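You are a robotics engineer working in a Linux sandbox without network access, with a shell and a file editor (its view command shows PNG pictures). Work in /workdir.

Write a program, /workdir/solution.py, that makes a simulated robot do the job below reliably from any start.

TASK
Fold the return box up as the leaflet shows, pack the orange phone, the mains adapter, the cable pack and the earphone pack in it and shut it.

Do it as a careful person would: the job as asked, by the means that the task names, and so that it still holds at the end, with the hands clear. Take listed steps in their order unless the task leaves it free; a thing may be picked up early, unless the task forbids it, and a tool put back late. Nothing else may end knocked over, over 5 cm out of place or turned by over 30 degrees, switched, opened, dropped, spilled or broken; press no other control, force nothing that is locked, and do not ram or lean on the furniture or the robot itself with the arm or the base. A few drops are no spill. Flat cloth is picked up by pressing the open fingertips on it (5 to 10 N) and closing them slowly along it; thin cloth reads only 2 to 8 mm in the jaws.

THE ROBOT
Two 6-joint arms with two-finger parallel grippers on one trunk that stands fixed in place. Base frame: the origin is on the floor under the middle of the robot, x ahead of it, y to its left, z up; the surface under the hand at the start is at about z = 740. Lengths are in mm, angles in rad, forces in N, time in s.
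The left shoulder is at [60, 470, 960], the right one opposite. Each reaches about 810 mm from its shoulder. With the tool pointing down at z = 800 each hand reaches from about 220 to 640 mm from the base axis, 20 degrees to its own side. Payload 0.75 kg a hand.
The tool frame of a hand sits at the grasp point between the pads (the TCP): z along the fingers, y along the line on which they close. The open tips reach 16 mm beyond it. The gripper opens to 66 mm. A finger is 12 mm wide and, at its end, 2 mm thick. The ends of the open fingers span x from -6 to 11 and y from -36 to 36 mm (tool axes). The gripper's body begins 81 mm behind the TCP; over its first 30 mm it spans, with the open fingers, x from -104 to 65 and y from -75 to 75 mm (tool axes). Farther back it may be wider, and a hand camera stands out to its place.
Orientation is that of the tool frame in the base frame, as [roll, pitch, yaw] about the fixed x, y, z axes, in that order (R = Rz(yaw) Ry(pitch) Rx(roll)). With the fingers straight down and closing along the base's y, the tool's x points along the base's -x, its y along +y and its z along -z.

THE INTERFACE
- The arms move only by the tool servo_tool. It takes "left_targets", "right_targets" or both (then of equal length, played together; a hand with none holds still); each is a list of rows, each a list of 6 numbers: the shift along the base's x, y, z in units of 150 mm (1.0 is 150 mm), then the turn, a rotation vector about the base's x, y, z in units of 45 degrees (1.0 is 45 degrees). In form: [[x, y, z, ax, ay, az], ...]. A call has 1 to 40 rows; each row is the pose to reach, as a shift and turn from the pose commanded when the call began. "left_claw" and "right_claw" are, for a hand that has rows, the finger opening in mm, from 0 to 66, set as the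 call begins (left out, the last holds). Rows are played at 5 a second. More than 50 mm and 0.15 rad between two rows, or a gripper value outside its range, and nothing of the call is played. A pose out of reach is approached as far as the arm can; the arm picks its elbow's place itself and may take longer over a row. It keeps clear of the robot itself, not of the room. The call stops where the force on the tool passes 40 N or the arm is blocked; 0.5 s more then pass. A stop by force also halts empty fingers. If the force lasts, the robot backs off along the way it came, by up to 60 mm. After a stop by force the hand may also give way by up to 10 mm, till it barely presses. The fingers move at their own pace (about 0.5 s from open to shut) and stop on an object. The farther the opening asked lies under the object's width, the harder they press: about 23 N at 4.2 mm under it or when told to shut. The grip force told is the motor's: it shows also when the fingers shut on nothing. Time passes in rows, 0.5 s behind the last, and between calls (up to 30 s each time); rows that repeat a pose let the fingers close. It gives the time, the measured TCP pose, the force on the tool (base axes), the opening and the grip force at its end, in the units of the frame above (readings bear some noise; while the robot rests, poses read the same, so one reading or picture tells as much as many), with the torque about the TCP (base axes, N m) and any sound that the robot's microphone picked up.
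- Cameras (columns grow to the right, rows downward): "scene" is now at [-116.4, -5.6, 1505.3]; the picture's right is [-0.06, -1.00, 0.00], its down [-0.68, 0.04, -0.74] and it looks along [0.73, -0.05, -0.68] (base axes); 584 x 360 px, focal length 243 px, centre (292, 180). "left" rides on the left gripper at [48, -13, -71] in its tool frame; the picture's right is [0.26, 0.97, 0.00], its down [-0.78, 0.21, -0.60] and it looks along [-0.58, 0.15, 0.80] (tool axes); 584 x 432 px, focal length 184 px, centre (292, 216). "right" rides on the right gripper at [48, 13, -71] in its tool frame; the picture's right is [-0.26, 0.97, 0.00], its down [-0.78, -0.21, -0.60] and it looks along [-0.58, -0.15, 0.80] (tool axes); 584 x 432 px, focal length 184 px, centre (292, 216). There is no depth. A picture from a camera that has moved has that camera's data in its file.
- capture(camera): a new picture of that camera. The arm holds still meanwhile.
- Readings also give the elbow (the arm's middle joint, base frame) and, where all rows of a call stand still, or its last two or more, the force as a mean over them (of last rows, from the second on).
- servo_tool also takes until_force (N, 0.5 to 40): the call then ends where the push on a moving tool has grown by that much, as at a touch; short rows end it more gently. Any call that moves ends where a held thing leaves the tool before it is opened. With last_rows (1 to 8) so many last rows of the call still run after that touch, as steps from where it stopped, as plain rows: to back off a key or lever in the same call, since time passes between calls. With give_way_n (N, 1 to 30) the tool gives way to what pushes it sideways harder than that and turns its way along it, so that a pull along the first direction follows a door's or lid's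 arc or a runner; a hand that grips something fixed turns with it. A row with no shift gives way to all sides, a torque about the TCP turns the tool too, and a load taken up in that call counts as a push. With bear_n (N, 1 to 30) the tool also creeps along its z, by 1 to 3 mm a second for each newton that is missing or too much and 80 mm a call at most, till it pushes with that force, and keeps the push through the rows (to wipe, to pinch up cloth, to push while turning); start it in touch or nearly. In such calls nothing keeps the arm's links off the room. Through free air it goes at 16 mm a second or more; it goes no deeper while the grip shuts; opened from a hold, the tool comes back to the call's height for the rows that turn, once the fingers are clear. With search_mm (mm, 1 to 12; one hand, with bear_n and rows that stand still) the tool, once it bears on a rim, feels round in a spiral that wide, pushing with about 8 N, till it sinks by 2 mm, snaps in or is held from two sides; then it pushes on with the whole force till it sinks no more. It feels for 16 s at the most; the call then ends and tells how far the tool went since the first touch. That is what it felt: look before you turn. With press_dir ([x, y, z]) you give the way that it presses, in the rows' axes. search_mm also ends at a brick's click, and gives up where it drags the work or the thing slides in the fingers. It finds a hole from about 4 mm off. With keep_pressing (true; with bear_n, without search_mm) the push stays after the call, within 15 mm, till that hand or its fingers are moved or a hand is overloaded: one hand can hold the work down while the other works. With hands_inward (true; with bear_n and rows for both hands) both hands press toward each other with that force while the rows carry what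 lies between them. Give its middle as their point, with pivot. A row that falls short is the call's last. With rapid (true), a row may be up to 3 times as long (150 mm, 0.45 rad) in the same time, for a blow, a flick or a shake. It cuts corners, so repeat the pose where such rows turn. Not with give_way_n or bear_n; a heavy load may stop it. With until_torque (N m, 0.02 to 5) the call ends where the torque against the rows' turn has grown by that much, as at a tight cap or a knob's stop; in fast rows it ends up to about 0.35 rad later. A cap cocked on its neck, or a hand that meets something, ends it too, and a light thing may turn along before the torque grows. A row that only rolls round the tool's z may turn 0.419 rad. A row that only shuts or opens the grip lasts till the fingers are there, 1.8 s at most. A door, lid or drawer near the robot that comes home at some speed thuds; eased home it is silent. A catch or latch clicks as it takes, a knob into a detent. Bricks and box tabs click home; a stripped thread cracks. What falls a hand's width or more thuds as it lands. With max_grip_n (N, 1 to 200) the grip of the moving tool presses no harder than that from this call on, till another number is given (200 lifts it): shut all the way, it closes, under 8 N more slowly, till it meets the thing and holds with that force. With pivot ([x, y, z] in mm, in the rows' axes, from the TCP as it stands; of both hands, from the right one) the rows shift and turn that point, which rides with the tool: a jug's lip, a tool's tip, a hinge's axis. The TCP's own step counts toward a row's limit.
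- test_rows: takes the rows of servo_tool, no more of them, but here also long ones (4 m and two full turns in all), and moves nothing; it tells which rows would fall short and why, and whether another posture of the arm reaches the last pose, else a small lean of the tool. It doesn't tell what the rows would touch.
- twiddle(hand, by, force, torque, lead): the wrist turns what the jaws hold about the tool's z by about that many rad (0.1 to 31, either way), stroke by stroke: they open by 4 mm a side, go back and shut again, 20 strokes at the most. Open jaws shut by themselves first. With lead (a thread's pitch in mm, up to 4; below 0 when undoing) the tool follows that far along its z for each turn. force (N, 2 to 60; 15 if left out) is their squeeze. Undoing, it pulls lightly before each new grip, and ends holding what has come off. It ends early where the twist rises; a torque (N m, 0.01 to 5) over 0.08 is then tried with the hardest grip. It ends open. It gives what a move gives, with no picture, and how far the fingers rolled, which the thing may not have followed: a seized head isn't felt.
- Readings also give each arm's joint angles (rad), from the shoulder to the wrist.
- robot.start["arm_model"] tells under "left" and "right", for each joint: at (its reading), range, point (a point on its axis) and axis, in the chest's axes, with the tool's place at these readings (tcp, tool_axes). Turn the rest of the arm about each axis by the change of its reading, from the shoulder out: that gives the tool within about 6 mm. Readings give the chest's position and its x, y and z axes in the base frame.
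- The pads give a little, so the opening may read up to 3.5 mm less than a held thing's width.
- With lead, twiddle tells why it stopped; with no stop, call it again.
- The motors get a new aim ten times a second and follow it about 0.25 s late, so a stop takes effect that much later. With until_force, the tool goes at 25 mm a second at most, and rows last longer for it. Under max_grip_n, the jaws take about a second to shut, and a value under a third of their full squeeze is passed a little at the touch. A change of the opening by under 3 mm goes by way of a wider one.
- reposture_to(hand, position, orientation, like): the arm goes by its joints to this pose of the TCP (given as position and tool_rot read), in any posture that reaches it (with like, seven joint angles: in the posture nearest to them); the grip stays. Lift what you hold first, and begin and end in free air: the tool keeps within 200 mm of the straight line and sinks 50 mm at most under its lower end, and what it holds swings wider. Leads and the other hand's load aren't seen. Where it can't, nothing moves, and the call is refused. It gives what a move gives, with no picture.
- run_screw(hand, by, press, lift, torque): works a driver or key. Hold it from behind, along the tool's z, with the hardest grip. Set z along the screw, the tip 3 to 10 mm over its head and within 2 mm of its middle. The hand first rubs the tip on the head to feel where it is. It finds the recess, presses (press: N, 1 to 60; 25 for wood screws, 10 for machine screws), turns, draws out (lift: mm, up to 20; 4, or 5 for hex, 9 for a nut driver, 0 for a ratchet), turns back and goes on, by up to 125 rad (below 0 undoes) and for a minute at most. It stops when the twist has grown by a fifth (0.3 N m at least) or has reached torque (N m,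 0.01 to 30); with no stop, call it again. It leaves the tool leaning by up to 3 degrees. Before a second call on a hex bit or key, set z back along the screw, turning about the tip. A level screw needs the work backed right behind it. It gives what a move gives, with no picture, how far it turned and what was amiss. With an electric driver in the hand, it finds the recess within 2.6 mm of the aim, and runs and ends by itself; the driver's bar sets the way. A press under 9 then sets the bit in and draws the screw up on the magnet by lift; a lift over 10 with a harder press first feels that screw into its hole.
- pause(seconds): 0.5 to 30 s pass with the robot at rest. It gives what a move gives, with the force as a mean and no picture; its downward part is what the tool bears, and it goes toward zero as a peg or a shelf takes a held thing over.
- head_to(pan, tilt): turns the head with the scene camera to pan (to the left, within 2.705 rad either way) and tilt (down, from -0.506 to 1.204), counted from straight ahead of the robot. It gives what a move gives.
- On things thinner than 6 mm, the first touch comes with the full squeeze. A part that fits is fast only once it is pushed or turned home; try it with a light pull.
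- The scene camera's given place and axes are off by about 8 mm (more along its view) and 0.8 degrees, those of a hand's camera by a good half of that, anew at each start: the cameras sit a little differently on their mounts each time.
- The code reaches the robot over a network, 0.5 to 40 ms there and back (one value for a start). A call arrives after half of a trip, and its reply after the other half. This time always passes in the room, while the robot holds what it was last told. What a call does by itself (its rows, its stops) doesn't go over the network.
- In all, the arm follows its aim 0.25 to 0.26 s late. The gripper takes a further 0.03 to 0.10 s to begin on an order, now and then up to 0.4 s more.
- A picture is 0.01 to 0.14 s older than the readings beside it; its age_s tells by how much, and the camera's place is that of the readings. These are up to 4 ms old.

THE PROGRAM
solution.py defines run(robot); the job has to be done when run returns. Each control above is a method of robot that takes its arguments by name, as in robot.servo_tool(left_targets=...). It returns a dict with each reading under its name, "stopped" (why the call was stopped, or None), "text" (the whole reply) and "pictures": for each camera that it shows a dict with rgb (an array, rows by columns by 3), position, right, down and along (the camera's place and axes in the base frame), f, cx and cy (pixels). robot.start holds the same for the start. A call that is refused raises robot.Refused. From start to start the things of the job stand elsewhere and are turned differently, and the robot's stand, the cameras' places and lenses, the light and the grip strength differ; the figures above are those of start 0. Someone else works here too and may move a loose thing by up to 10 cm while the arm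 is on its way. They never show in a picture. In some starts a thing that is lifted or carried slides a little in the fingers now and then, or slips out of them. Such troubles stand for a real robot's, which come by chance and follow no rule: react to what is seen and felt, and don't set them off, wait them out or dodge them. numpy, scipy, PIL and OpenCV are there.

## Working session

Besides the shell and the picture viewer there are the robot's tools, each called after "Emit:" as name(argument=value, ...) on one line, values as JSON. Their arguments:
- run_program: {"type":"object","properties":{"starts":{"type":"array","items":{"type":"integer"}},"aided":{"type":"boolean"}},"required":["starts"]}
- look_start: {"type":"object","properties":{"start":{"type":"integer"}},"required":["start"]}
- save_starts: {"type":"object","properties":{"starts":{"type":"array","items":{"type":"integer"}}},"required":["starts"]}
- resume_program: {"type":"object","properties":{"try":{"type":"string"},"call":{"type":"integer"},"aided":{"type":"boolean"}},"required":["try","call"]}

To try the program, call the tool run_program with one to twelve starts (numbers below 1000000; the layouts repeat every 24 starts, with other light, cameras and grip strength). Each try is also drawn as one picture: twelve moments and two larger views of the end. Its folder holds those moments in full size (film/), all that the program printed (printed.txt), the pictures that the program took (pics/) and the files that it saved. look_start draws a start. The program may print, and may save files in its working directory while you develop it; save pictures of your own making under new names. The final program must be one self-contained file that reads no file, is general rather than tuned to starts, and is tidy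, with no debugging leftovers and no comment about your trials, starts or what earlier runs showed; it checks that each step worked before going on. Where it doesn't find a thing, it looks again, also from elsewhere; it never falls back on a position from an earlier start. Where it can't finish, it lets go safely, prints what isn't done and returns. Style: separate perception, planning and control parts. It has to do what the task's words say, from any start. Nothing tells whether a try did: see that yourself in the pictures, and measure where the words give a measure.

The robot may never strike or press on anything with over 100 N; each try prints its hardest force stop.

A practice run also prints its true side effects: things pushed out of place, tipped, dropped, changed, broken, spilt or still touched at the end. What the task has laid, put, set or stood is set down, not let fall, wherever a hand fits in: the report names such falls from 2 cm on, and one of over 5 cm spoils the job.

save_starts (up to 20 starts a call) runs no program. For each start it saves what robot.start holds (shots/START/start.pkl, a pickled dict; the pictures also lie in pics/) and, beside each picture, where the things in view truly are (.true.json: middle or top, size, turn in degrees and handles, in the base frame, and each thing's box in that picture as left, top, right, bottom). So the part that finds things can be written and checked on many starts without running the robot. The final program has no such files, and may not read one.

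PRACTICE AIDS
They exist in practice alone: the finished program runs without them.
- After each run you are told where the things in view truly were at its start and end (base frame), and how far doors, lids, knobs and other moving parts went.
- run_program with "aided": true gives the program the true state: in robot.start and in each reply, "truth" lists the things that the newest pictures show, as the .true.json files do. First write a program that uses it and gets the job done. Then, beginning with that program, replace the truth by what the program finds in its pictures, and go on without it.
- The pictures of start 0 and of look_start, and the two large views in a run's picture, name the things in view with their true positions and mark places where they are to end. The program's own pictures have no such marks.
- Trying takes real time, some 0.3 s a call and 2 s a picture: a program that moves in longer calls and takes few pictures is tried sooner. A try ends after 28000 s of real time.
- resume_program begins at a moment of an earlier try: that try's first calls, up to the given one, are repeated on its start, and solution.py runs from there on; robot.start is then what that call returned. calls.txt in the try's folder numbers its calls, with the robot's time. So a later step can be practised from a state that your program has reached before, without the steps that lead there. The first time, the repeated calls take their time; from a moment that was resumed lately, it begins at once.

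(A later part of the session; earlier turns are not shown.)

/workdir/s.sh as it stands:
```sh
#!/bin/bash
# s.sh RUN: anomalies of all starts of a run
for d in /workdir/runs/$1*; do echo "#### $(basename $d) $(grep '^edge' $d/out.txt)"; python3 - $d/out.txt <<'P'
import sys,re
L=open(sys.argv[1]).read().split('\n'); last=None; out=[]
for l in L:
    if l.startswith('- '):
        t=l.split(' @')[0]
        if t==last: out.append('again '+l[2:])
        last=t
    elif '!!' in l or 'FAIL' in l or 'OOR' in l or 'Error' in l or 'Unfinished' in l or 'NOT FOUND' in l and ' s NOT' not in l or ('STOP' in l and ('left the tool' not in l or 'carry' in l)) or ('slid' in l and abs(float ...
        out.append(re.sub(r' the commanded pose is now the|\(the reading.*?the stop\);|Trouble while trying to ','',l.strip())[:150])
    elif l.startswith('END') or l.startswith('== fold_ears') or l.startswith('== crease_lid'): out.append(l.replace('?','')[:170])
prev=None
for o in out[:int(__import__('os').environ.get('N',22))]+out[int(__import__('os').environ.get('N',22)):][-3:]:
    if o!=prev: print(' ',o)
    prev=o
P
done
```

```bash
cd /workdir; N=10 ./s.sh 103; grep -h "PLACED\|lid gap" runs/103_*/out.txt | cut -c1-100
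```

```text
#### 103_start154 edge 248 home 422.0 lid 402.0
  == fold_ears call 271 clock 424 [443 3 174.3] NS84 NFE84 NBE90 FS85 FFE87 FBE91
  == crease_lid call 560 clock 839 [403 134 182.8] FW89 WT84 IW95 flap69 NS89 NFE90 NBE89 nw101 FS89 FFE90 FBE90 fw101
  !644 STOP stopped in row 26 (right hand): the held thing left the tool; the commanded pose is now th carry>move
  !! pack the cable pack: stopped in row 26 (right hand): the held thing left the tool; measured one
  again pack the cable pack @651
  item orang l NOT FOUND [0.33]
  !701 STOP stopped in row 11 (left hand): the held thing left the tool; carry>move
  !! pack the mains adapter: stopped in row 11 (left hand): the held thing left the tool; measured one
  again pack the mains adapter @709
  !717 STOP stopped in row 8 (left hand): the held thing left the tool;  carry>move
  again pack the mains adapter @725
  END [378 6 182.5] FW89 WT84 IW95 BW88 lid93 flap87 NS89 NFE90 NBE89 nw100 FS89 FFE90 FBE89 fw100
  END ora[ 27. -16.  10.] mai[-55. -20.  12.] cab[42. 44. 12.] ear[-40.  40.  10.]
#### 103_start309 edge 217 home 402.0 lid 402.0
  again make room for the blank @42
  == fold_ears call 273 clock 408 [406 4 179.3] NS85 NFE86 NBE89 FS84 FFE86 FBE90
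  == crease_lid call 557 clock 806 [407 133 180.7] FW89 WT84 IW95 flap69 NS89 NFE90 NBE88 nw101 FS89 FFE90 FBE90 fw100
  END [374 5 181.4] FW89 WT84 IW96 BW89 lid92 flap88 NS89 NFE90 NBE90 nw100 FS89 FFE90 FBE90 fw100
  END ora[ 28. -17.  10.] mai[-54. -22.  12.] cab[41. 45. 12.] ear[-40.  35.  10.]
#### 103_start318 edge 222 home 402.0 lid 402.0
  == fold_ears call 253 clock 393 [409 10 177.1] NS85 NFE86 NBE90 FS85 FFE88 FBE91
  == crease_lid call 523 clock 782 [402 133 181.2] FW89 WT84 IW95 flap69 NS89 NFE90 NBE90 nw101 FS89 FFE90 FBE90 fw101
  again raise the back wall @571
  END [372 15 181.1] FW89 WT83 IW96 BW88 lid93 flap87 NS89 NFE90 NBE89 nw100 FS89 FFE90 FBE89 fw100
  END ora[ 24. -18.  10.] mai[-56. -21.  12.] cab[42. 46. 12.] ear[-41.  38.  10.]
#### 103_start319 edge 213 home 402.0 lid 402.0
  again make room for the blank @42
  == fold_ears call 267 clock 417 [415 -4 181.5] NS86 NFE85 NBE90 FS85 FFE87 FBE89
  == crease_lid call 535 clock 805 [405 126 183.1] FW90 WT81 IW98 flap68 NS89 NFE90 NBE90 nw101 FS89 FFE90 FBE89 fw101
  END [381 0 182.0] FW90 WT82 IW97 BW87 lid92 flap87 NS90 NFE90 NBE89 nw100 FS90 FFE90 FBE89 fw100
  END ora[ 25. -17.  10.] mai[-56. -20.  12.] cab[43. 44. 12.] ear[-38.  39.  10.]
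#### 103_start320 edge 244 home 410.0 lid 402.0
  again make room for the blank @42
  == fold_ears call 266 clock 417 [426 -14 176.3] NS86 NFE86 NBE89 FS84 FFE87 FBE91
  !359 STOP stopped in row 1 (right hand): the force on the tool passed its limit at 40 N (the reading fold_front>seat_tabs
  !! lock the front wall: stopped in row 1 (right hand): the force on the tool passed its limit at 40 N  measured one
  == crease_lid call 532 clock 807 [409 119 181.7] FW90 WT81 IW98 flap68 NS89 NFE90 NBE89 nw101 FS89 FFE90 FBE91 fw100
  END [387 5 180.4] FW90 WT83 IW96 BW88 lid93 flap87 NS90 NFE90 NBE89 nw100 FS90 FFE90 FBE89 fw99
  END ora[ 26. -16.  10.] mai[-56. -18.  12.] cab[44. 43. 12.] ear[-42.  36.  10.]
#### 103_start321 edge 253 home 428.0 lid 406.0
  !! fold up the far side: a finger came down on something
  again fold up the far side @168
  == fold_ears call 372 clock 540 [427 1 0.9] NS85 NFE85 NBE89 FS84 FFE86 FBE91
  == crease_lid call 671 clock 963 [410 -123 358.8] FW90 WT82 IW97 flap70 NS89 NFE90 NBE89 nw100 FS89 FFE90 FBE91 fw101
  again pack the cable pack @785
  END [371 -8 358.9] FW90 WT80 IW99 BW88 lid93 flap86 NS90 NFE90 NBE89 nw100 FS90 FFE90 FBE89 fw100
  END ora[-28. -16.  10.] mai[ 58. -21.  12.] cab[-41.  44.  12.] ear[39. 43. 10.]
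#### 103_start322 edge 250 home 416.0 lid 404.0
  == fold_ears call 287 clock 434 [428 0 176.9] NS85 NFE85 NBE90 FS84 FFE87 FBE91
  == crease_lid call 591 clock 860 [407 134 182.5] FW89 WT84 IW96 flap70 NS89 NFE90 NBE90 nw101 FS89 FFE90 FBE90 fw101
  item earph r NOT FOUND [0.32]
  item earph r NOT FOUND [0.23]
  END [378 9 182.3] FW90 WT83 IW96 BW88 lid93 flap87 NS90 NFE90 NBE89 nw100 FS90 FFE90 FBE89 fw100
  END ora[ 26. -17.  10.] mai[-55. -21.  12.] cab[46. 44. 12.] ear[-36.  37.  10.]
#### 103_start323 edge 244 home 410.0 lid 402.0
  == fold_ears call 276 clock 411 [426 -6 177.2] NS84 NFE84 NBE89 FS84 FFE86 FBE91
  == crease_lid call 581 clock 837 [410 129 181.3] FW90 WT82 IW97 flap69 NS89 NFE90 NBE89 nw101 FS89 FFE90 FBE91 fw100
  again pack the cable pack @672
  item cable r NOT FOUND
  !! pack the cable pack: the cable pack lies too far out
  again pack the cable pack @684
  again pack the cable pack @699
  END [384 4 180.8] FW90 WT83 IW96 BW88 lid93 flap87 NS89 NFE90 NBE89 nw100 FS89 FFE90 FBE89 fw100
  END ora[ 28. -16.  10.] mai[-55. -20.  12.] cab[38. 46. 12.] ear[-46.  39.  10.]
#### 103_start324 edge 254 home 420.0 lid 408.0
  again lay the blank straight @43
  == fold_ears call 249 clock 382 [427 -2 178.5] NS86 NFE86 NBE90 FS85 FFE86 FBE89
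  == crease_lid call 508 clock 758 [412 134 180.5] FW89 WT84 IW95 flap70 NS89 NFE90 NBE89 nw101 FS89 FFE90 FBE89 fw101
  item mains l NOT FOUND
  END [375 6 180.8] FW89 WT83 IW96 BW87 lid91 flap88 NS90 NFE90 NBE89 nw100 FS90 FFE90 FBE89 fw100
  END ora[ 27. -17.  10.] mai[-56. -20.  12.] cab[42. 45. 12.] ear[-39.  39.  10.]
#### 103_start325 edge 240 home 406.0 lid 402.0
  == fold_ears call 253 clock 395 [415 -10 175.0] NS85 NFE84 NBE88 FS84 FFE86 FBE90
  == crease_lid call 518 clock 775 [406 124 181.4] FW89 WT83 IW96 flap66 NS89 NFE90 NBE88 nw101 FS89 FFE90 FBE89 fw100
  again pack the cable pack @609
  again pack the mains adapter @660
  END [378 0 181.1] FW90 WT83 IW96 BW88 lid94 flap86 NS90 NFE90 NBE89 nw100 FS90 FFE90 FBE89 fw100
  END ora[ 29. -17.  10.] mai[-57. -24.  12.] cab[44. 44. 12.] ear[-50.  37.  10.]
    PLACED earphone pack [-73.6 -11.4] -42.5 true [-41.2  30.7  10.5]
    PLACED cable pack [ 2.4 73.8] 38.1 true [39.1 32.8 11.5]
    PLACED orange phone [-25.4  83.1] 28.9 true [ 26.  -16.4   9.5]
    PLACED mains adapter [-81.5 -30.9] -56.2 true [-55.5 -21.5  12.5]
    lid gap 0.0 true -0.3 True
    PLACED earphone pack [-73.2 -11. ] -42.1 true [-40.5  31.3  10.5]
    PLACED cable pack [ 2.2 72.5] 37.4 true [37.8 32.7 11.5]
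    PLACED orange phone [-22.2  86.1] 31.9 true [ 31.3 -18.8   9.5]
    PLACED orange phone [-26.3  82.6] 28.2 true [ 27.7 -18.2   9.5]
    PLACED mains adapter [-80.  -29.6] -54.8 true [-54.  -22.   12.5]
    lid gap -0.0 true -1.0 True
    PLACED earphone pack [-74.7 -12.4] -43.6 true [-41.7  32.6  10.5]
    PLACED cable pack [ 1.5 71.5] 36.5 true [37.2 31.7 11.5]
    PLACED orange phone [-28.4  80. ] 25.8 true [ 24.1 -18.5   9.5]
    PLACED mains adapter [-82.5 -31.6] -57.0 true [-55.6 -21.5  12.5]
    lid gap 0.2 true -0.5 True
    PLACED earphone pack [-72.   -9.9] -41.0 true [-39.4  29.5  10.5]
    PLACED cable pack [ 3.8 73.9] 38.8 true [39.9 31.2 11.5]
    PLACED orange phone [-29.7  79.2] 24.8 true [ 24.7 -16.5   9.5]
    PLACED mains adapter [-83.  -31.9] -57.4 true [-55.7 -20.9  12.5]
    lid gap 0.5 true 0.3 True
    PLACED earphone pack [-76.6 -13. ] -44.8 true [-43.2  32.1  10.5]
    PLACED cable pack [ 4.4 74.7] 39.6 true [39.8 32.1 11.5]
    PLACED orange phone [-28.4  80.4] 26.0 true [ 26.8 -17.2   9.5]
    PLACED mains adapter [-81.9 -31.4] -56.6 true [-55.8 -19.6  12.5]
    lid gap -0.2 true -0.3 True
    PLACED earphone pack [ 9.7 72.1] 40.9 true [40.5 41.2 10.5]
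    PLACED cable pack [-72.8  -2.4] -37.6 true [-38.6  38.8  11.5]
    PLACED orange phone [-79.5  28.9] -25.3 true [-26.5 -15.7   9.5]
    PLACED mains adapter [27.9 78.6] 53.3 true [ 51.8 -20.3  12.5]
    PLACED mains adapter [34.1 84.2] 59.1 true [ 58.3 -20.   12.5]
    lid gap 0.5 true -0.8 True
    PLACED earphone pack [-69.5  -7.4] -38.4 true [-36.6  32.9  10.5]
    PLACED cable pack [ 5.  75.1] 40.1 true [40.7 33.2 11.5]
    PLACED orange phone [-26.9  81.1] 27.1 true [ 25.7 -17.6   9.5]
    PLACED mains adapter [-81.7 -29.7] -55.7 true [-54.5 -20.9  12.5]
    lid gap -0.1 true -0.4 True
    PLACED earphone pack [-79.1 -16.6] -47.9 true [-47.4  31.1  10.5]
    PLACED cable pack [-0.5 70.1] 34.8 true [35.6 32.  11.5]
    PLACED orange phone [-25.4  84.1] 29.4 true [ 27.6 -17.5   9.5]
    PLACED mains adapter [-81.2 -30.5] -55.8 true [-54.6 -21.7  12.5]
    lid gap 0.0 true -0.2 True
    PLACED earphone pack [-72.9 -10.3] -41.6 true [-40.4  31.   10.5]
    PLACED cable pack [ 2.2 73. ] 37.6 true [36.3 31.7 11.5]
    PLACED orange phone [-28.1  81.4] 26.7 true [ 26.7 -17.1   9.5]
    PLACED mains adapter [-83.2 -32.3] -57.7 true [-56.3 -20.3  12.5]
    lid gap 0.8 true 1.3 True
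    PLACED earphone pack [-73.3 -11.1] -42.2 true [-50.6  32.   10.5]
    PLACED cable pack [ 4.2 74.3] 39.3 true [40.6 31.7 11.5]
    PLACED orange phone [-25.6  82.5] 28.5 true [ 28.4 -17.6   9.5]
    PLACED mains adapter [-82.9 -32.5] -57.7 true [-56.5 -22.2  12.5]
    lid gap 0.1 true -1.3 True
```

```bash
cd /workdir; sed -n '/pack the earphone/,/pack the orange/p' runs/103_start325/out.txt | cut -c1-140; echo ....; sed -n '/lock the front/,/== fold_front/p' runs/103_start320/out.txt | cut -c1-200; echo ....; sed -n '/pack the cable/,/== pack/p' runs/103_start154/out.txt | cut -c1-150; cat tr.py
```

```text
- pack the earphone pack @576
  578r 240/0.95 e-6,4,0.7 BW42:41 lid6:7 pick
    item earph r [398, -380, 749] t0 e-6,-1,0 [1.36, 1.36]
  580r 222/0.96 e-6,6,0.5 pick
    item earph r [398, -380, 749] t0 e-6,-2,0 [1.38, 1.38]
  585r 35/0.91 e-4,7,0.2 regauge
    held earph guess [422, 38, 842] t1 e-6,-2,0 z839 slid 0.0
  591r 46/0.65 e-4,7,0.1 pack
    item earph r [423, 40, 752] t0 e-6,-1,-0 [1.41, 1.41]
    PLACED earphone pack [-73.3 -11.1] -42.2 true [-50.6  32.   10.5]
  594s 302/0.96 e-5,1,0.7 flap64?:68 
- pack the cable pack @594
  596r 0/0.00 none e-5,1,0.7 pick
    item cable r [646, -347, 750] t0 e-6,-0,0 [1.37, 1.37]
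  598r 0/0.00 none e-5,1,0.7 pick
    item cable r [646, -347, 750] t0 e-6,-1,0 [1.32, 1.32]
  609s 304/0.96 e-5,-0,0.9 
- pack the cable pack @609
  611r 0/0.00 none e-5,-0,0.9 pick
    item cable r [610, -290, 750] t0 e-6,-1,0 [1.4, 1.4]
  613r 13/1.00 none e-5,-0,0.9 pick
    item cable r [610, -290, 750] t0 e-6,-1,0 [1.22, 1.22]
  618r 59/0.98 e-6,-2,0.6 regauge
    held cable guess [401, -43, 844] t3 e-6,-1,-0 z842 slid 0.0
  624r 60/0.97 e-6,-1,0.4 pack
    item cable r [399, -48, 753] t0 e-5,1,-1 [1.4, 1.4]
    PLACED cable pack [ 4.2 74.3] 39.3 true [40.6 31.7 11.5]
  627s 304/0.96 e-5,-0,0.8 fw100?:108~3 
- pack the orange phone @627
....
- lock the front wall @266
  279l 29/1.00 e-6,-0,-0.0 see_edge
  295l 27/1.00 e-6,-1,0.1 WT33:31 IW5:7~3 see_edge
  316l 119/1.00 e-7,-0,-0.0 FW44:46 fold_front
  !353 STOP stopped in row 1 (left hand): the held thing left the tool; the commanded pose is now the  fold_front>draw_tabs
  !357 heard click, click seat_tabs>drag_tabs
  !359 STOP stopped in row 1 (right hand): the force on the tool passed its limit at 40 N (the reading fold_front>seat_tabs
  !! Trouble while trying to lock the front wall: stopped in row 1 (right hand): the force on the tool passed its limit at 40 N (the readings are from after the stop); the commanded pose is now the me
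  367s 326/0.90 e-5,1,-0.2 FW90?:90 WT80?:92~3 IW99?:80~3 NS89?:88 NFE90:85 FS89?:92 FFE90?:87 
== fold_front call 367 clock 543 [430 -14 176.1] FW90? WT80? IW99? NS89? NFE90 NBE89 FS89? FFE90? FBE91?
....
- pack the cable pack @636
  638r 0/0.00 none e-1,-8,-0.1 pick
    item cable r [611, -362, 750] t0 e-7,-9,-0 [1.36, 1.36]
  640r 0/0.00 none e-1,-8,-0.1 pick
    item cable r [611, -362, 750] t0 e-8,-10,-1 [1.44, 1.44]
  !644 STOP stopped in row 26 (right hand): the held thing left the tool; the commanded pose is now th carry>move
  !! Trouble while trying to pack the cable pack: stopped in row 26 (right hand): the held thing left the tool; the commanded pose is now the measured
  651s 303/0.98 e-2,-9,0.1 nw101:105 
- pack the cable pack @651
  653r 132/0.67 e-1,-5,-0.3 pick
    item cable r [333, -149, 750] t0 e-3,-4,-1 [1.45, 1.45]
  655r 60/0.90 e-1,-5,-0.3 lid6:8 pick
    item cable r [333, -149, 750] t0 e-3,-5,-2 [1.37, 1.36]
  660r 74/0.93 e-1,-6,-0.5 regauge
    held cable guess [401, -40, 841] t1 e-1,-5,0 z842 slid 0.0
  666r 67/0.96 e-1,-6,-0.5 pack
    item cable r [399, -40, 753] t0 e-1,-5,-1 [1.42, 1.42]
    PLACED cable pack [ 2.4 73.8] 38.1 true [39.1 32.8 11.5]
  669s 303/0.97 e-1,-7,-0.3 
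- pack the orange phone @669
  671l 70/0.96 e-1,-8,-0.3 pick
    item orang l [400, 316, 748] t0 e3,-6,-1 [1.33, 1.33]
  673l 48/0.96 e-1,-8,-0.4 pick
    item orang l NOT FOUND [0.33]
    item orang l [414, 255, 748] t0 e2,-6,0 [0.87, 0.61, 0.33]
  675l 132/0.95 e-1,-8,-0.4 pick
    item orang l [417, 242, 748] t0 e2,-7,-0 [1.11, 1.11]
  677l 154/0.89 e-1,-7,-0.5 pick
    item orang l [417, 242, 748] t0 e1,-8,-1 [1.29, 1.29]
  679l 95/0.94 e-1,-7,-0.4 pick
    item orang l [417, 242, 748] t0 e2,-7,-0 [1.23, 1.23]
  684l 30/1.00 e-2,-7,-0.5 regauge
    held orang guess [350, -15, 839] t1 e-2,-5,-1 z837 slid 0.0
  690l 39/1.00 e-1,-3,-0.2 BW41:41 pack
    item orang l [348, -13, 751] t0 e-2,-6,-1 [1.26, 1.12]
    PLACED orange phone [-25.4  83.1] 28.9 true [ 26.  -16.4   9.5]
  693s 304/0.97 e0,-7,0.2 flap67?:74 
- pack the mains adapter @693
  695l 211/0.96 e1,-10,-0.1 pick
    item mains l [294, 363, 751] t0 e2,-5,-0 [1.16, 1.16]
  697l 204/0.99 e1,-11,-0.1 pick
    item mains l [294, 363, 751] t0 e3,-3,-1 [0.96, 0.96]
  !701 STOP stopped in row 11 (left hand): the held thing left the tool; the commanded pose is now the carry>move
  !! Trouble while trying to pack the mains adapter: stopped in row 11 (left hand): the held thing left the tool; the commanded pose is now the measur
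  709s 305/0.97 e1,-9,0.1 
- pack the mains adapter @709
  711l 211/0.96 e1,-10,-0.1 pick
    item mains l [305, 313, 751] t0 e2,-5,-1 [1.28, 1.28]
  713l 184/0.98 e1,-10,-0.1 flap67?:70 pick
    item mains l [305, 313, 751] t0 e2,-3,-1 [1.07, 1.07]
  !717 STOP stopped in row 8 (left hand): the held thing left the tool; the commanded pose is now the  carry>move
  !! Trouble while trying to pack the mains adapter: stopped in row 8 (left hand): the held thing left the tool; the commanded pose is now the measure
  725s 304/0.97 e1,-9,0.1 
- pack the mains adapter @725
  727l 231/0.96 e1,-9,-0.1 pick
    item mains l [308, 307, 751] t0 e1,-6,-0 [1.29, 1.29]
  729l 212/0.99 e1,-9,-0.1 pick
    item mains l [308, 307, 751] t0 e2,-6,-1 [1.01, 1.01]
  734l 130/0.94 e-1,-7,-0.2 regauge
    held mains guess [364, 68, 842] t3 e-1,-7,-1 z843 slid 0.0
  740l 111/0.94 e-0,-8,-1.1 pack
    item mains l [359, 69, 754] t0 e1,-7,-1 [1.07, 1.07]
    PLACED mains adapter [-81.5 -30.9] -56.2 true [-55.5 -21.5  12.5]
  743s 303/0.97 e1,-8,-0.6 
- slide the box @743
  746l 82/0.83 e-2,-6,-0.7 grip_wall
  753s 370/0.83 e-1,-5,-0.8 flap67:75 
== pack call 753 clock 1157 [380 5 181.9] FW89 WT84 IW95? BW40 lid6 flap67 NS89? NFE90? NBE90 nw101 FS89? FFE90? FBE90? fw101
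"""tr.py RUN a b names: per-call tool pos in box frame"""
from rp import *
st,calls,looks=load(sys.argv[1]); a,b=int(sys.argv[2]),int(sys.argv[3]); h=sys.argv[4]; names=[n for n in CREASES if abbr(n) in sys.argv[5:] or n in sys.argv[5:]]
ch=Chain(pickle.load(open('/workdir/shots/0/start.pkl','rb')),h) if 'arm_model' not in st else Chain(st,h)
for n,name,w,r,ang,place in calls:
    if a<=n<=b and name!='capture':
        lk=[l for l in looks if l['n']<=n] or looks[:1]; lk=lk[-1]; s=lk.get('after',lk['snap']['state']); off=s[Tracker.JOINTS[h]]
        q=ch.solve(read_pose(r,h),np.array(r[h+'_joint angles'])[ch.used])[0]; T=ch.forward(q+off)[0]
        est=frame(rot(UP*(s[38]-np.pi/2))@np.diag([lk['snap']['mirror'],1,1]),[*s[36:38],741.5]); e=est[:3,3]-lk['true'].place[:3,3]
        P=inverse(frame(place[:3,:3],place[:3,3]+e))@T; w_=r[h+'_gripper_width']
        tips=apply(P,[[4,-w_/2,16],[4,w_/2,16]]); F=place[:3,:3].T@np.array(r[h+'_contact_force'])
        print(n,w.split('>')[-1][:10],*[','.join(f'{x:.0f}' for x in t) for t in (tips if w_>3 else tips[:1])],f'w{w_:.0f} F',','.join(f'{x:.0f}' for x in F),'/'.join(f'{ang[k]:.0f}' for k in names),('t%.1f,%.1f'%tuple(apply(folded(ang)['inner wall'],[0,-176.3,0])[1:]) if 'inner wall' in names else ''),f'b{place[0,3]:.0f},{place[1,3]:.0f}')
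```

```bash
cd /workdir && python rp.py 103_start325 585 591 && cat src/see.py | sed -n '/^class Tracker/,$p'
```

```text
585 True 35 0.91 None [379 -1 254.9] FW89 WT83 IW96 BW42 lid6 flap64? NS89 NFE90? NBE88 nw101? FS89 FFE90? FBE90 fw100
    {'FW': (90, 0), 'WT': (84, 0), 'IW': (96, 0), 'BW': (41, 2), 'lid': (6, 2), 'flap': (67, 2), 'NS': (89, 0), 'NFE': (90, 0), 'NBE': (89, 2), 'nw': (106, 3), 'FS': (89, 0), 'FFE': (90, 0), 'FBE': (91, 2), 'fw': (105, 3)}
591 True 46 0.65 None [379 -1 254.9] FW89 WT83 IW96 BW42 lid6 flap64? NS89 NFE90? NBE88 nw101? FS89 FFE90? FBE90 fw100
    {'FW': (90, 0), 'WT': (84, 0), 'IW': (96, 0), 'BW': (41, 2), 'lid': (6, 2), 'flap': (67, 3), 'NS': (89, 0), 'NFE': (90, 0), 'NBE': (88, 2), 'nw': (107, 3), 'FS': (89, 0), 'FFE': (90, 0), 'FBE': (91, 1), 'fw': (105, 4)}
class Tracker:
    """Kalman filter over the arms' joint errors, the cameras' mounts, the box's place and its crease angles."""

    JOINTS = {"left": slice(0, 6), "right": slice(6, 12)}
    MOUNT = {"left": slice(12, 18), "right": slice(18, 24), "scene": slice(24, 30)}
    SHAKE, PLACE, ANGLES = slice(30, 36), slice(36, 39), slice(39, 39 + len(CREASES))
    KNOWN = 6.0

    def __init__(self, start, arms):
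        self.arms, self.outline, self.greys, self.mirror = arms, Outline(), {}, 1.0
        self.mounts = {h: inverse(read_pose(start, h)) @ camera_frame(start["pictures"][h]) for h in HANDS}
        self.finger_fits, self.last_known = {hand: 0 for hand in HANDS}, {name: 0.0 for name in CREASES}
        hand = [2.7, 2.7, 4.3, 0.006, 0.006, 0.006]
        self.shake = np.array([0.7] * 3 + [0.003] * 3)
        self.state = np.zeros(self.ANGLES.stop)
        self.doubt = np.diag(np.r_[[0.012, 0.015, 0.02, 0.03, 0.03, 0.03] * 2, hand, hand, 1.8 * np.array(hand),
                                   self.shake, 10, 10, 0.05, [0.004] * len(CREASES)] ** 2)

    @property
    def place(self):
        return self.place_at(self.state[self.PLACE])

    @property
    def angles(self):
        return dict(zip(CREASES, np.degrees(self.state[self.ANGLES])))

    def place_at(self, spot):
        """The blank's frame at x, y and a heading of its lid; mirrored so that x is the near side."""
        axes = rot(UP * (spot[2] - np.pi / 2)) @ np.diag([self.mirror, 1, 1])
        return frame(axes, [*spot[:2], TABLE_Z + HALF_CARD])

    def spread(self, name):
        index = self.ANGLES.start + CREASES.index(name)
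        return np.degrees(np.sqrt(self.doubt[index, index]))

    def knows(self, names):
        return all(self.spread(name) < self.KNOWN for name in names)

    def reset(self, part, values, spreads):
        self.state[part] = values
        self.doubt[part, :] = self.doubt[:, part] = 0
        self.doubt[part, part] = np.diag(np.square(spreads))

    def expect(self, name, angle, spread):
        """A crease was worked and should now stand at about this angle."""
        index = self.ANGLES.start + CREASES.index(name)
        if self.knows([name]):
            self.last_known[name] = self.angles[name]
        self.reset(slice(index, index + 1), np.radians(angle), np.radians([spread]))

    def mistrust(self):
        """The work was broken off: the creases that were not seen since may still be as they were."""
        for name, angle in self.angles.items():
            if not self.knows([name]):
                former = self.last_known[name]
                self.expect(name, (angle + former) / 2, max(abs(angle - former) / 4 + 8, self.spread(name)))

    def loosen(self, shift):
        """The box may have slid by about so many mm, and its creases and the joints' errors may have crept."""
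        self.doubt[self.PLACE, self.PLACE] += np.diag(np.square([shift, shift, shift / 170]))
        self.doubt[:12, :12] += np.diag(np.tile([0.0004] * 3 + [0.0012] * 3, 2) ** 2)
        creeping = [angle > 3 and FIRM < self.spread(name) < 3.5 for name, angle in self.angles.items()]
        self.doubt[self.ANGLES, self.ANGLES] += np.diag(np.radians(1.5) ** 2 * np.array(creeping))

    def moved_to(self, place, shift):
        self.reset(self.PLACE, [*place[:2, 3], np.arctan2(place[1, 1], place[0, 1])], [shift, shift, shift / 170])

    def aim(self, view):
        """Give the view its true pose; return how that pose changes with the state."""
        mount, shake = self.state[self.MOUNT[view.camera]], self.state[self.SHAKE]
        pose, change = view.given, np.zeros((6, len(self.state)))
        if view.camera in HANDS:
            chain, links = self.arms[view.camera].chain, []
            tool = chain.forward(view.joints + self.state[self.JOINTS[view.camera]], links)[0]
            pose = tool @ self.mounts[view.camera]
            change[:, self.JOINTS[view.camera]] = np.vstack([np.cross(links[1], pose[:3, 3] - links[0]).T, links[1].T])
        change[:, self.MOUNT[view.camera]] = np.kron(np.eye(2), pose[:3, :3])
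        change[:, self.SHAKE] = np.eye(6)
        view.pose = displaced(pose @ frame(rot(mount[3:]), mount[:3]), shake)
        return change

    def view(self, camera, picture, things=()):
        """Prepare a picture; things are bodies that may hide the box."""
        view = View(camera, picture)
        self.reset(self.SHAKE, 0.0, self.shake * (1 if camera not in HANDS or self.arms[camera].free else 2.5))
        if camera in HANDS:
            arm = self.arms[camera]
            view.joints = arm.chain.solve(view.given @ inverse(self.mounts[camera]), arm.q)[0]
        self.aim(view)
        if camera not in self.greys:
            self.greys[camera] = view.balance()
        shapes = [shape for h in HANDS if h != camera for shape in self.arms[h].shapes()]
        if camera in HANDS:
            if self.finger_fits[camera] < 4 and self.arms[camera].opening > 65:
                self.fit_fingers(view)
            shapes += [apply(self.tool(view), part) for part in hand_parts(self.arms[camera].opening)[:2]]
        view.correct(*self.greys[camera])
        view.classify(shapes, things)
        return view

    def tool(self, view):
        """The pose of the tool that carries this view's camera."""
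        mount = self.state[self.MOUNT[view.camera]]
        return view.pose @ inverse(self.mounts[view.camera] @ frame(rot(mount[3:]), mount[:3]))

    def fit_fingers(self, view):
        """The open fingertips show how the camera sits on its mount."""
        fingers = [match_finger(view, self.tool(view), sign) for sign in (-1, 1)]
        points, normal, shifts = (np.concatenate(part) for part in zip(*fingers))
        if len(points) < 48:
            return
        local = apply(inverse(view.pose), points)
        slope = np.c_[normal, -np.sum(normal * local[:, :2], 1) / local[:, 2]] * view.focal / local[:, 2:]
        rows = np.zeros((len(points), len(self.state)))
        rows[:, self.MOUNT[view.camera]] = -np.c_[slope, np.cross(local, slope)]
        gain = self.doubt @ rows.T @ np.linalg.inv(rows @ self.doubt @ rows.T + 1.2 ** 2 * np.eye(len(rows)))
        if np.std(rows @ gain @ shifts - shifts) < 0.45:
            self.state += gain @ shifts
            if self.finger_fits[view.camera]:
                self.doubt -= gain @ rows @ self.doubt
            self.finger_fits[view.camera] += 1
            self.aim(view)

    def slopes(self, view, edges, change):
        """How far each edge moves along its normal with each part of the state."""
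        slope, place = edges.slope, self.place
        rows = -np.c_[slope, np.cross(edges.points - view.pose[:3, 3], slope)] @ change
        rows[:, self.PLACE] = np.c_[slope[:, :2], np.cross(edges.points - place[:3, 3], slope)[:, 2]]
        frames, names = folded(self.angles), np.array(list(PANELS))[edges.panel]
        for index, name in enumerate(CREASES):
            pose, moves = place @ frames[name], np.isin(names, carried_by(name))
            lever = edges.points[moves] - apply(pose, PANELS[name].hinge)
            axis = self.mirror * pose[:3, :3] @ PANELS[name].axis
            rows[moves, self.ANGLES.start + index] = np.cross(lever, slope[moves]) @ axis
        return rows

    def refine(self, view, names):
        """Fit the named panels' edges; return the number of free edge points in sight and the share that fit."""
        prior, firmness = self.state.copy(), np.linalg.inv(self.doubt)
        doubt, count, share = self.doubt, 0, 0.0
        for shrink in (1.0, 0.6, 0.35, 0.2, 0.1, 0.0):
            change = self.aim(view)
            edges = self.outline.seen(view, self.place, self.angles, names)
            if len(edges.free) < 12:
                break
            rows = self.slopes(view, edges, change)
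            unsure = np.minimum(2.5 * np.sqrt(np.sum(rows @ self.doubt * rows, 1)), 30.0) * shrink
            shifts, found = match_edges(view, edges, np.minimum(unsure + 1.5 + 2 * edges.error, 32.0))
            found &= edges.free | (unsure < 5)
            step = np.zeros(len(prior))
            for width in (1.0, 0.5, 0.3, 0.3):
                miss = (rows @ step - shifts) / (2 * edges.error + width * unsure)
                weights = found / (2.2 * edges.error + 0.2 * unsure) ** 2 / (1 + miss ** 2) ** 2
                doubt = np.linalg.inv(rows.T @ (rows * weights[:, None]) + firmness)
                step = doubt @ (rows.T @ (weights * shifts) - firmness @ (self.state - prior))
            self.state += step
            fits = found & (np.abs(rows @ step - shifts) < 0.5 + 2 * edges.error)
            count = (edges.plain | fits & edges.free).sum()
            share = (fits & edges.free).sum() / max(count, 1)
        self.aim(view)
        return SimpleNamespace(doubt=(doubt + doubt.T) / 2, count=count, share=share)

    def support(self, view, angles, names, sways):
        """How well the picture bears out the named panels at these angles, with the state off by the best of sways."""
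        edges = self.outline.seen(view, self.place, angles, names)
        if not len(edges.free):
            return 0.0
        moves = self.slopes(view, edges, self.aim(view)) @ sways.T
        shifts = moves[..., None] + np.outer(0.4 + edges.error, [-1.4, -0.7, 0, 0.7, 1.4])[:, None]
        strength = edge_strength(view, edges, shifts.reshape(len(moves), -1)).reshape(shifts.shape)
        strength = (ramp(strength, 0.1, 0.5) * [0.6, 0.9, 1, 0.9, 0.6]).max(2)
        within = edges.pixels[:, None] + edges.normal[:, None] * (moves - 1.5 - edges.error[:, None])[..., None]
        scores = np.where(edges.free[:, None], strength - 0.4, 0.7 * strength - 0.3)
        scores -= 0.6 * (1 - sample(view.card, within))
        return float(scores.sum(0).max())

    def sways(self, doubt, count=160):
        """Errors that the box's and the camera's poses may well have."""
        poses = slice(0, self.ANGLES.start)
        sways = np.zeros((count, len(self.state)))
        draws = np.random.default_rng(0).normal(size=(count - 1, poses.stop))
        sways[1:, poses] = draws @ np.linalg.cholesky(doubt[poses, poses]).T
        return sways

    def search(self, view, name, sways):
        """Try all angles that a crease may have, and take the best one if it stands out."""
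        angle, spread = self.angles[name], self.spread(name)
        names = [n for n in carried_by(name) if n == name or self.spread(n) < self.KNOWN]
        step = np.degrees(2.0 / max(PANELS[n].length for n in names))
        least = -35.0 if "ear" in name.split() else -1.0
        tries = np.arange(max(least, angle - 3 * spread), min(170.0, angle + 3 * spread), step)
        scores = np.array([self.support(view, {**self.angles, name: a}, names, sways) for a in tries])
        scores -= 0.8 * ((tries - angle) / spread) ** 2
        best = scores.argmax()
        rivals = np.r_[scores[np.abs(tries - tries[best]) > 13], -1.0]
        self.note = (name, tries[best], scores[best], rivals.max())  # dev
        if scores[best] > 2.5 and scores[best] > rivals.max() + 2.0:
            self.expect(name, tries[best], 4.0)

    def search_run(self, view, names, tries, sways):
        """Try the angles of a run of panels together: the edges of one are easily taken for another's."""
        expected, spreads = np.array([(self.angles[name], self.spread(name)) for name in names]).T
        tries = [angles for angles in tries if (np.abs(angles - expected) < 3.2 * spreads).all()] or [expected]
        scores = [self.support(view, {**self.angles, **dict(zip(names, angles))}, names, sways) for angles in tries]
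        best = np.argmax(scores)
        self.note = (np.round(tries[best]), round(scores[best],1), round(max([0]+[s for s, t in zip(scores, tries) if abs(t[0]-tries[best][0])>20 or abs(sum(t)-sum(tries[best]))>40]),1))  # dev
        for name, angle in zip(names, tries[best]):
            self.expect(name, angle, 4.0)

    def known_panels(self):
        loose = [n for name in CREASES if self.spread(name) > self.KNOWN for n in carried_by(name)]
        return [name for name in PANELS if name not in loose]

    def update(self, view):
        """Take in a picture. Return whether the box is where the filter has it; None if too little is in sight."""
        before = self.state.copy(), self.doubt.copy()
        if len(self.known_panels()) < len(PANELS):
            sways = self.sways(2 * self.refine(view, self.known_panels()).doubt + 0.1 * self.doubt)
            if view.camera == "scene" and min(self.spread("back wall"), self.spread("lid")) > 2 * self.KNOWN:
                self.search_run(view, ["back wall", "lid"], LID_SHAPES, sways[:1])
            if min(self.spread(name) for name in FRONT) > self.KNOWN:
                self.search_run(view, FRONT, FRONT_SHAPES, sways[:40])
            for name in CREASES:
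                if self.spread(name) > self.KNOWN and PANELS[name].parent in self.known_panels():
                    self.search(view, name, sways)
            self.state[:self.ANGLES.start] = before[0][:self.ANGLES.start]
        fit = self.refine(view, self.known_panels())
        self.fit = fit  # dev
        if fit.count < 15 or fit.share < 0.6:
            self.state, self.doubt = before
            self.aim(view)
            return None if fit.count < 15 else False
        self.doubt = fit.doubt
        return True

    def best_spot(self, view, spot, span, turn, step):
        """The place near spot where the box's outline best parts card from the rest, and its score."""
        edges = self.outline.seen(view, self.place_at(spot), self.angles, self.known_panels())
        every = np.flatnonzero(edges.free)[::2]
        out = edges.slope[every] / np.linalg.norm(edges.slope[every], axis=1)[:, None]
        probes = np.r_[edges.points[every] - step * out, edges.points[every] + step * out] - [*spot[:2], 0]
        signs = np.repeat([1.0, -1.0], len(every)) / max(len(every), 1)
        shifts = block(np.arange(-span, span + 1, step), np.arange(-span, span + 1, step), 0) + [*spot[:2], 0]
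        card = (view.card - 0.5) * (1 - view.blind)
        best = (-1.0, spot)
        for angle in np.arange(-turn, turn + 1e-3, step / 170):
            scores = sample(card, view.project(shifts[:, None] + probes @ rot(UP * angle).T)[0]) @ signs
            if scores.max() > best[0]:
                best = (scores.max(), np.r_[shifts[scores.argmax(), :2], spot[2] + angle])
        return best

    def find(self, view, spots, span, turn):
        """Search a scene picture for the box around the given spots; tell whether it was found."""
        rough = [self.best_spot(view, spot, span, turn, 14.0)[1] for spot in spots]
        _, spot = max((self.best_spot(view, spot, 20, 0.12, 5.0) for spot in rough), key=lambda found: found[0])
        before = self.state.copy(), self.doubt.copy()
        self.reset(self.PLACE, spot, [8.0, 8.0, 0.05])
        if self.update(view):
            return True
        self.state, self.doubt = before
        return False

    def find_blank(self, view):
        spots = [np.array([400.0, -60 * side, side * np.pi / 2]) for side in (-1, 1)]
        if not self.find(view, spots, 168, 0.9):
            return False
        self.mirror = -np.sign(np.sin(self.state[self.PLACE][2]))
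        return True
```

View /workdir/v/a.png

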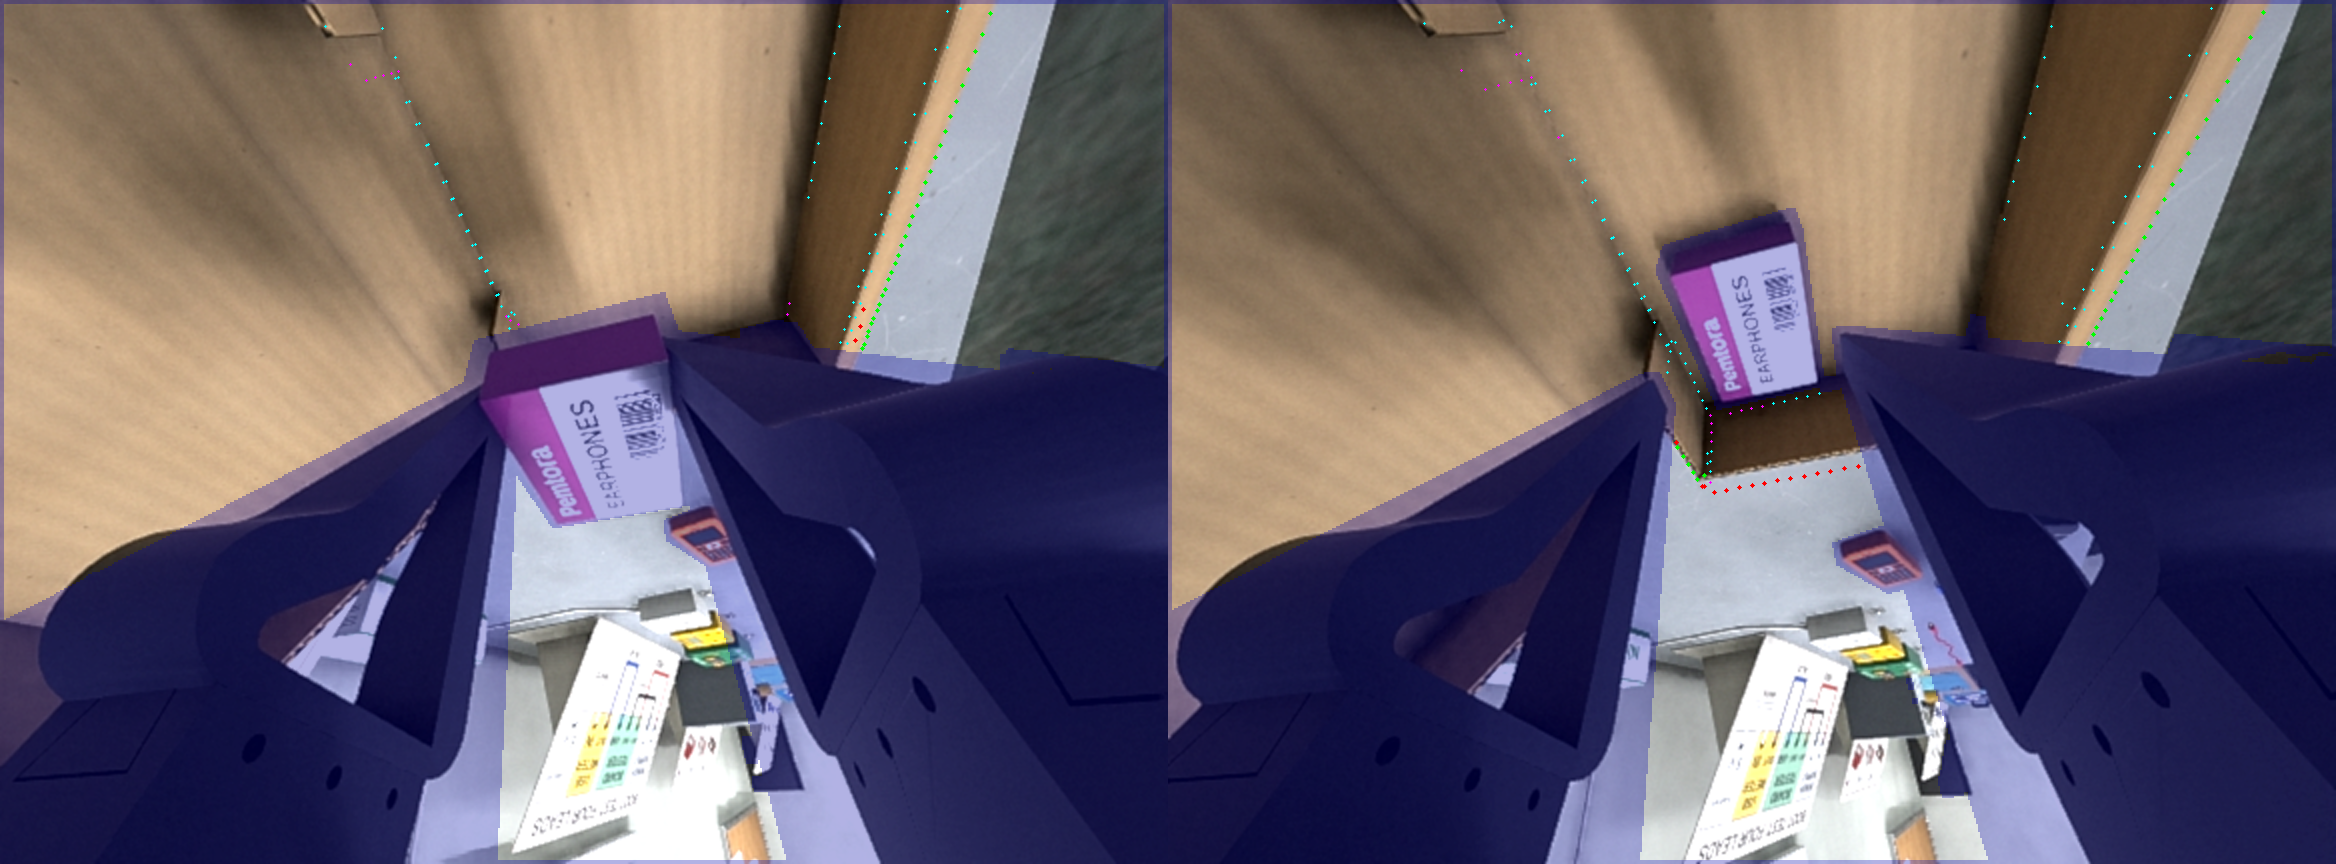

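```bash
cd /workdir && ls && cat src/packer.py
```

```text
a.txt
b.txt
boxposes.pkl
build.py
cal.pkl
cal1.py
cal2.py
dev_solution.py
dry.py
ed.py
fallback_097.py
final.py
ident.py
ident2.py
ident3.py
ident4.py
items.pkl
last.sh
lg.py
lt.py
o.sh
old_solution.py
pics
pv.py
ra.py
rp.py
runs
s.sh
shots
show.py
solution.py
src
src_090
src_097pre
src_100
src_old
src_old2
start0
t1.py
t10.py
t11.py
t12.py
t13.py
t14.py
t15.py
t16.py
t17.py
t18.py
t19.py
t2.py
t20.py
t21.py
t3.py
t4.py
t5.py
t6.py
t7.py
t8.py
t9.py
tcal.py
tcv.py
tf.py
tflex.py
tfs.py
tg.py
ti0.py
ti1.py
ti2.py
ti3.py
ti4.py
ti5.py
ti6.py
ti7.py
ti8.py
tq.py
tr.py
ts.py
tt.py
tt2.py
tv.py
v
from hands import *

LOW_CARRY, OVER_WALL = 30.0, 88.0


class Packer:
    """Picks the items up and sets them down, and carries them no higher than it must."""

    def __init__(self, hands):
        self.hands, self.arms, self.eyes, self.box = hands, hands.arms, hands.eyes, hands.box
        self.spans = {}         # for each item that was seen to lie in its slot, the span in x that it fills

    def move(self, hand, poses, speed=30.0, **options):
        starts = [self.arms[hand].goal] + poses
        self.arms.follow({hand: [p for a, b in zip(starts, poses) for p in line(a, b, speed)]}, **options)

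    def pick(self, name, hand, choose):
        """Look at the item from above till it stays where it was seen, then take it. Return the grip."""
        arm, height = self.arms[hand], 85.0
        arm.contact = np.array([TIP_X, 0.0, TIP_Z])
        for _ in range(6):
            pose = self.eyes.items[name]
            grip = choose(name, pose, hand, arm.chain)
            if grip is None:
                raise Trouble(f"the {name} lies too far out")
            self.move(hand, [raised(grip.tool, height)], claws={hand: WIDE})
            if not self.eyes.see_item(hand, name):
                raise Trouble(f"the {name} is not where it was")
            stayed = np.linalg.norm(self.eyes.items[name][:2, 3] - pose[:2, 3]) < 14
            if stayed and height < 85:
                break
            height = 85.0 if not stayed else 58.0 if in_box(pose) else 38.0
        grip = choose(name, self.eyes.items[name], hand, arm.chain) or grip
        opening = min(WIDE, grip.width + (10 if in_box(pose) else 20))
        self.move(hand, [raised(grip.tool, height - 8)], 10.0, claws={hand: opening})
        self.move(hand, [grip.tool], 8.0, touch=[hand])
        if arm.pose()[2, 3] > grip.tool[2, 3] + 7:
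            raise Trouble(f"a finger came down on the {name}")
        self.arms.follow({hand: []}, {hand: 0.0}, touch=[hand], rest=3)
        if abs(arm.opening - grip.width + 1) > 5:
            raise Trouble(f"the {name} is not in the grip")
        self.arms.carrying = True
        self.eyes.items.pop(name)
        return grip

    def holds(self, grip):
        return self.arms[grip.hand].opening > grip.width - 8

    def carry(self, grip, poses, speed=22.0):
        """Take the item through these poses; if the hand is stopped on the way, set it down where it is."""
        try:
            self.move(grip.hand, [grip.tool_for(pose) for pose in poses], speed)
        except Trouble:
            self.arms.follow({grip.hand: []}, touch=[grip.hand], rest=3)
            if self.holds(grip):
                self.arms.touch_down([grip.hand], 90.0)
            raise
        if not self.holds(grip):
            raise Trouble(f"the {grip.name} slipped out")

    def regauge(self, grip):
        """The item may have slid between the fingers."""
        tool = self.arms[grip.hand].pose()
        held = tool @ grip.in_hand
        slid = self.eyes.see_held(grip.hand, grip.name, upright(*held[:2, 3], heading(held[:3, 0]), held[2, 3]))
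        grip.in_hand = grip.in_hand @ frame(None, (slid, 0, 0))

    def put(self, grip, pose):
        hand, arm = grip.hand, self.arms[grip.hand]
        self.carry(grip, [raised(pose, 10.0)], 12.0)
        self.arms.carrying = False
        self.move(hand, [raised(grip.tool_for(pose), -0.5)], 4.0, touch=[hand])
        self.arms.follow({hand: []}, {hand: arm.opening + 8}, touch=[hand], rest=2)
        self.eyes.items[grip.name] = pose
        self.move(hand, [raised(arm.goal, 60.0)], 14.0)

    def set_aside(self, name, keep_clear):
        """Move an item to the nearest free place outside these ground cells."""
        hand, table = nearer_hand(self.eyes.items[name]), self.eyes.table
        bare = table.bare | (footprint(item_corners(name, self.eyes.items[name]), 20.0) & (clearance(table.top) > 6))
        for other, pose in self.eyes.items.items():
            bare &= ~footprint(item_corners(other, pose), 8.0) | (other == name)
        grip = self.pick(name, hand, any_grip)
        lift = OVER_WALL if in_box(grip.item) else LOW_CARRY
        for_fingers = bare | box_footprint([self.box.place], {}, 20.0)
        spot = free_spot(grip, bare & ~keep_clear, for_fingers, self.arms[hand].chain)
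        spot = grip.item if spot is None else spot
        self.carry(grip, [raised(grip.item, lift), raised(spot, lift)])
        self.put(grip, spot)

    def slot(self, name, hand):
        beside = [span for other, span in self.spans.items() if SLOTS[other][0][1] == SLOTS[name][0][1]]
        return slot_pose(name, self.box.place, hand, *beside)

    def stow(self, name, hand):
        grip = self.pick(name, hand, packing_grip)
        if in_box(grip.item):
            way = [raised(grip.item, LOW_CARRY)]
        else:
            gate = gate_pose(name, self.box.place, hand)
            way = [raised(grip.item, LOW_CARRY), raised(gate, LOW_CARRY), raised(gate, OVER_WALL)]
        self.carry(grip, way + [raised(self.slot(name, hand), OVER_WALL - 35 * (len(way) == 1))])
        self.regauge(grip)
        self.carry(grip, [raised(self.slot(name, hand), 50.0)], 14.0)
        self.put(grip, self.slot(name, hand))

    def pack(self, name, hand):
        """Stow the item and look at it closely; under a wing it would keep the lid open, and is set again."""
        for again in (True, True, False):
            self.stow(name, hand)
            if not self.eyes.see_item(hand, name) or not in_box(self.eyes.items[name]):
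                return
            pose = self.eyes.items[name]
            print('PLACED', name, span_in_box(name, pose, self.box.place).round(1), span_in_box(name, pose, self.box.place).mean().round(1))  # dev
            if not again or fills_slot(name, pose, self.slot(name, hand), self.box.place):
                self.spans[name] = span_in_box(name, pose, self.box.place)
                return
```

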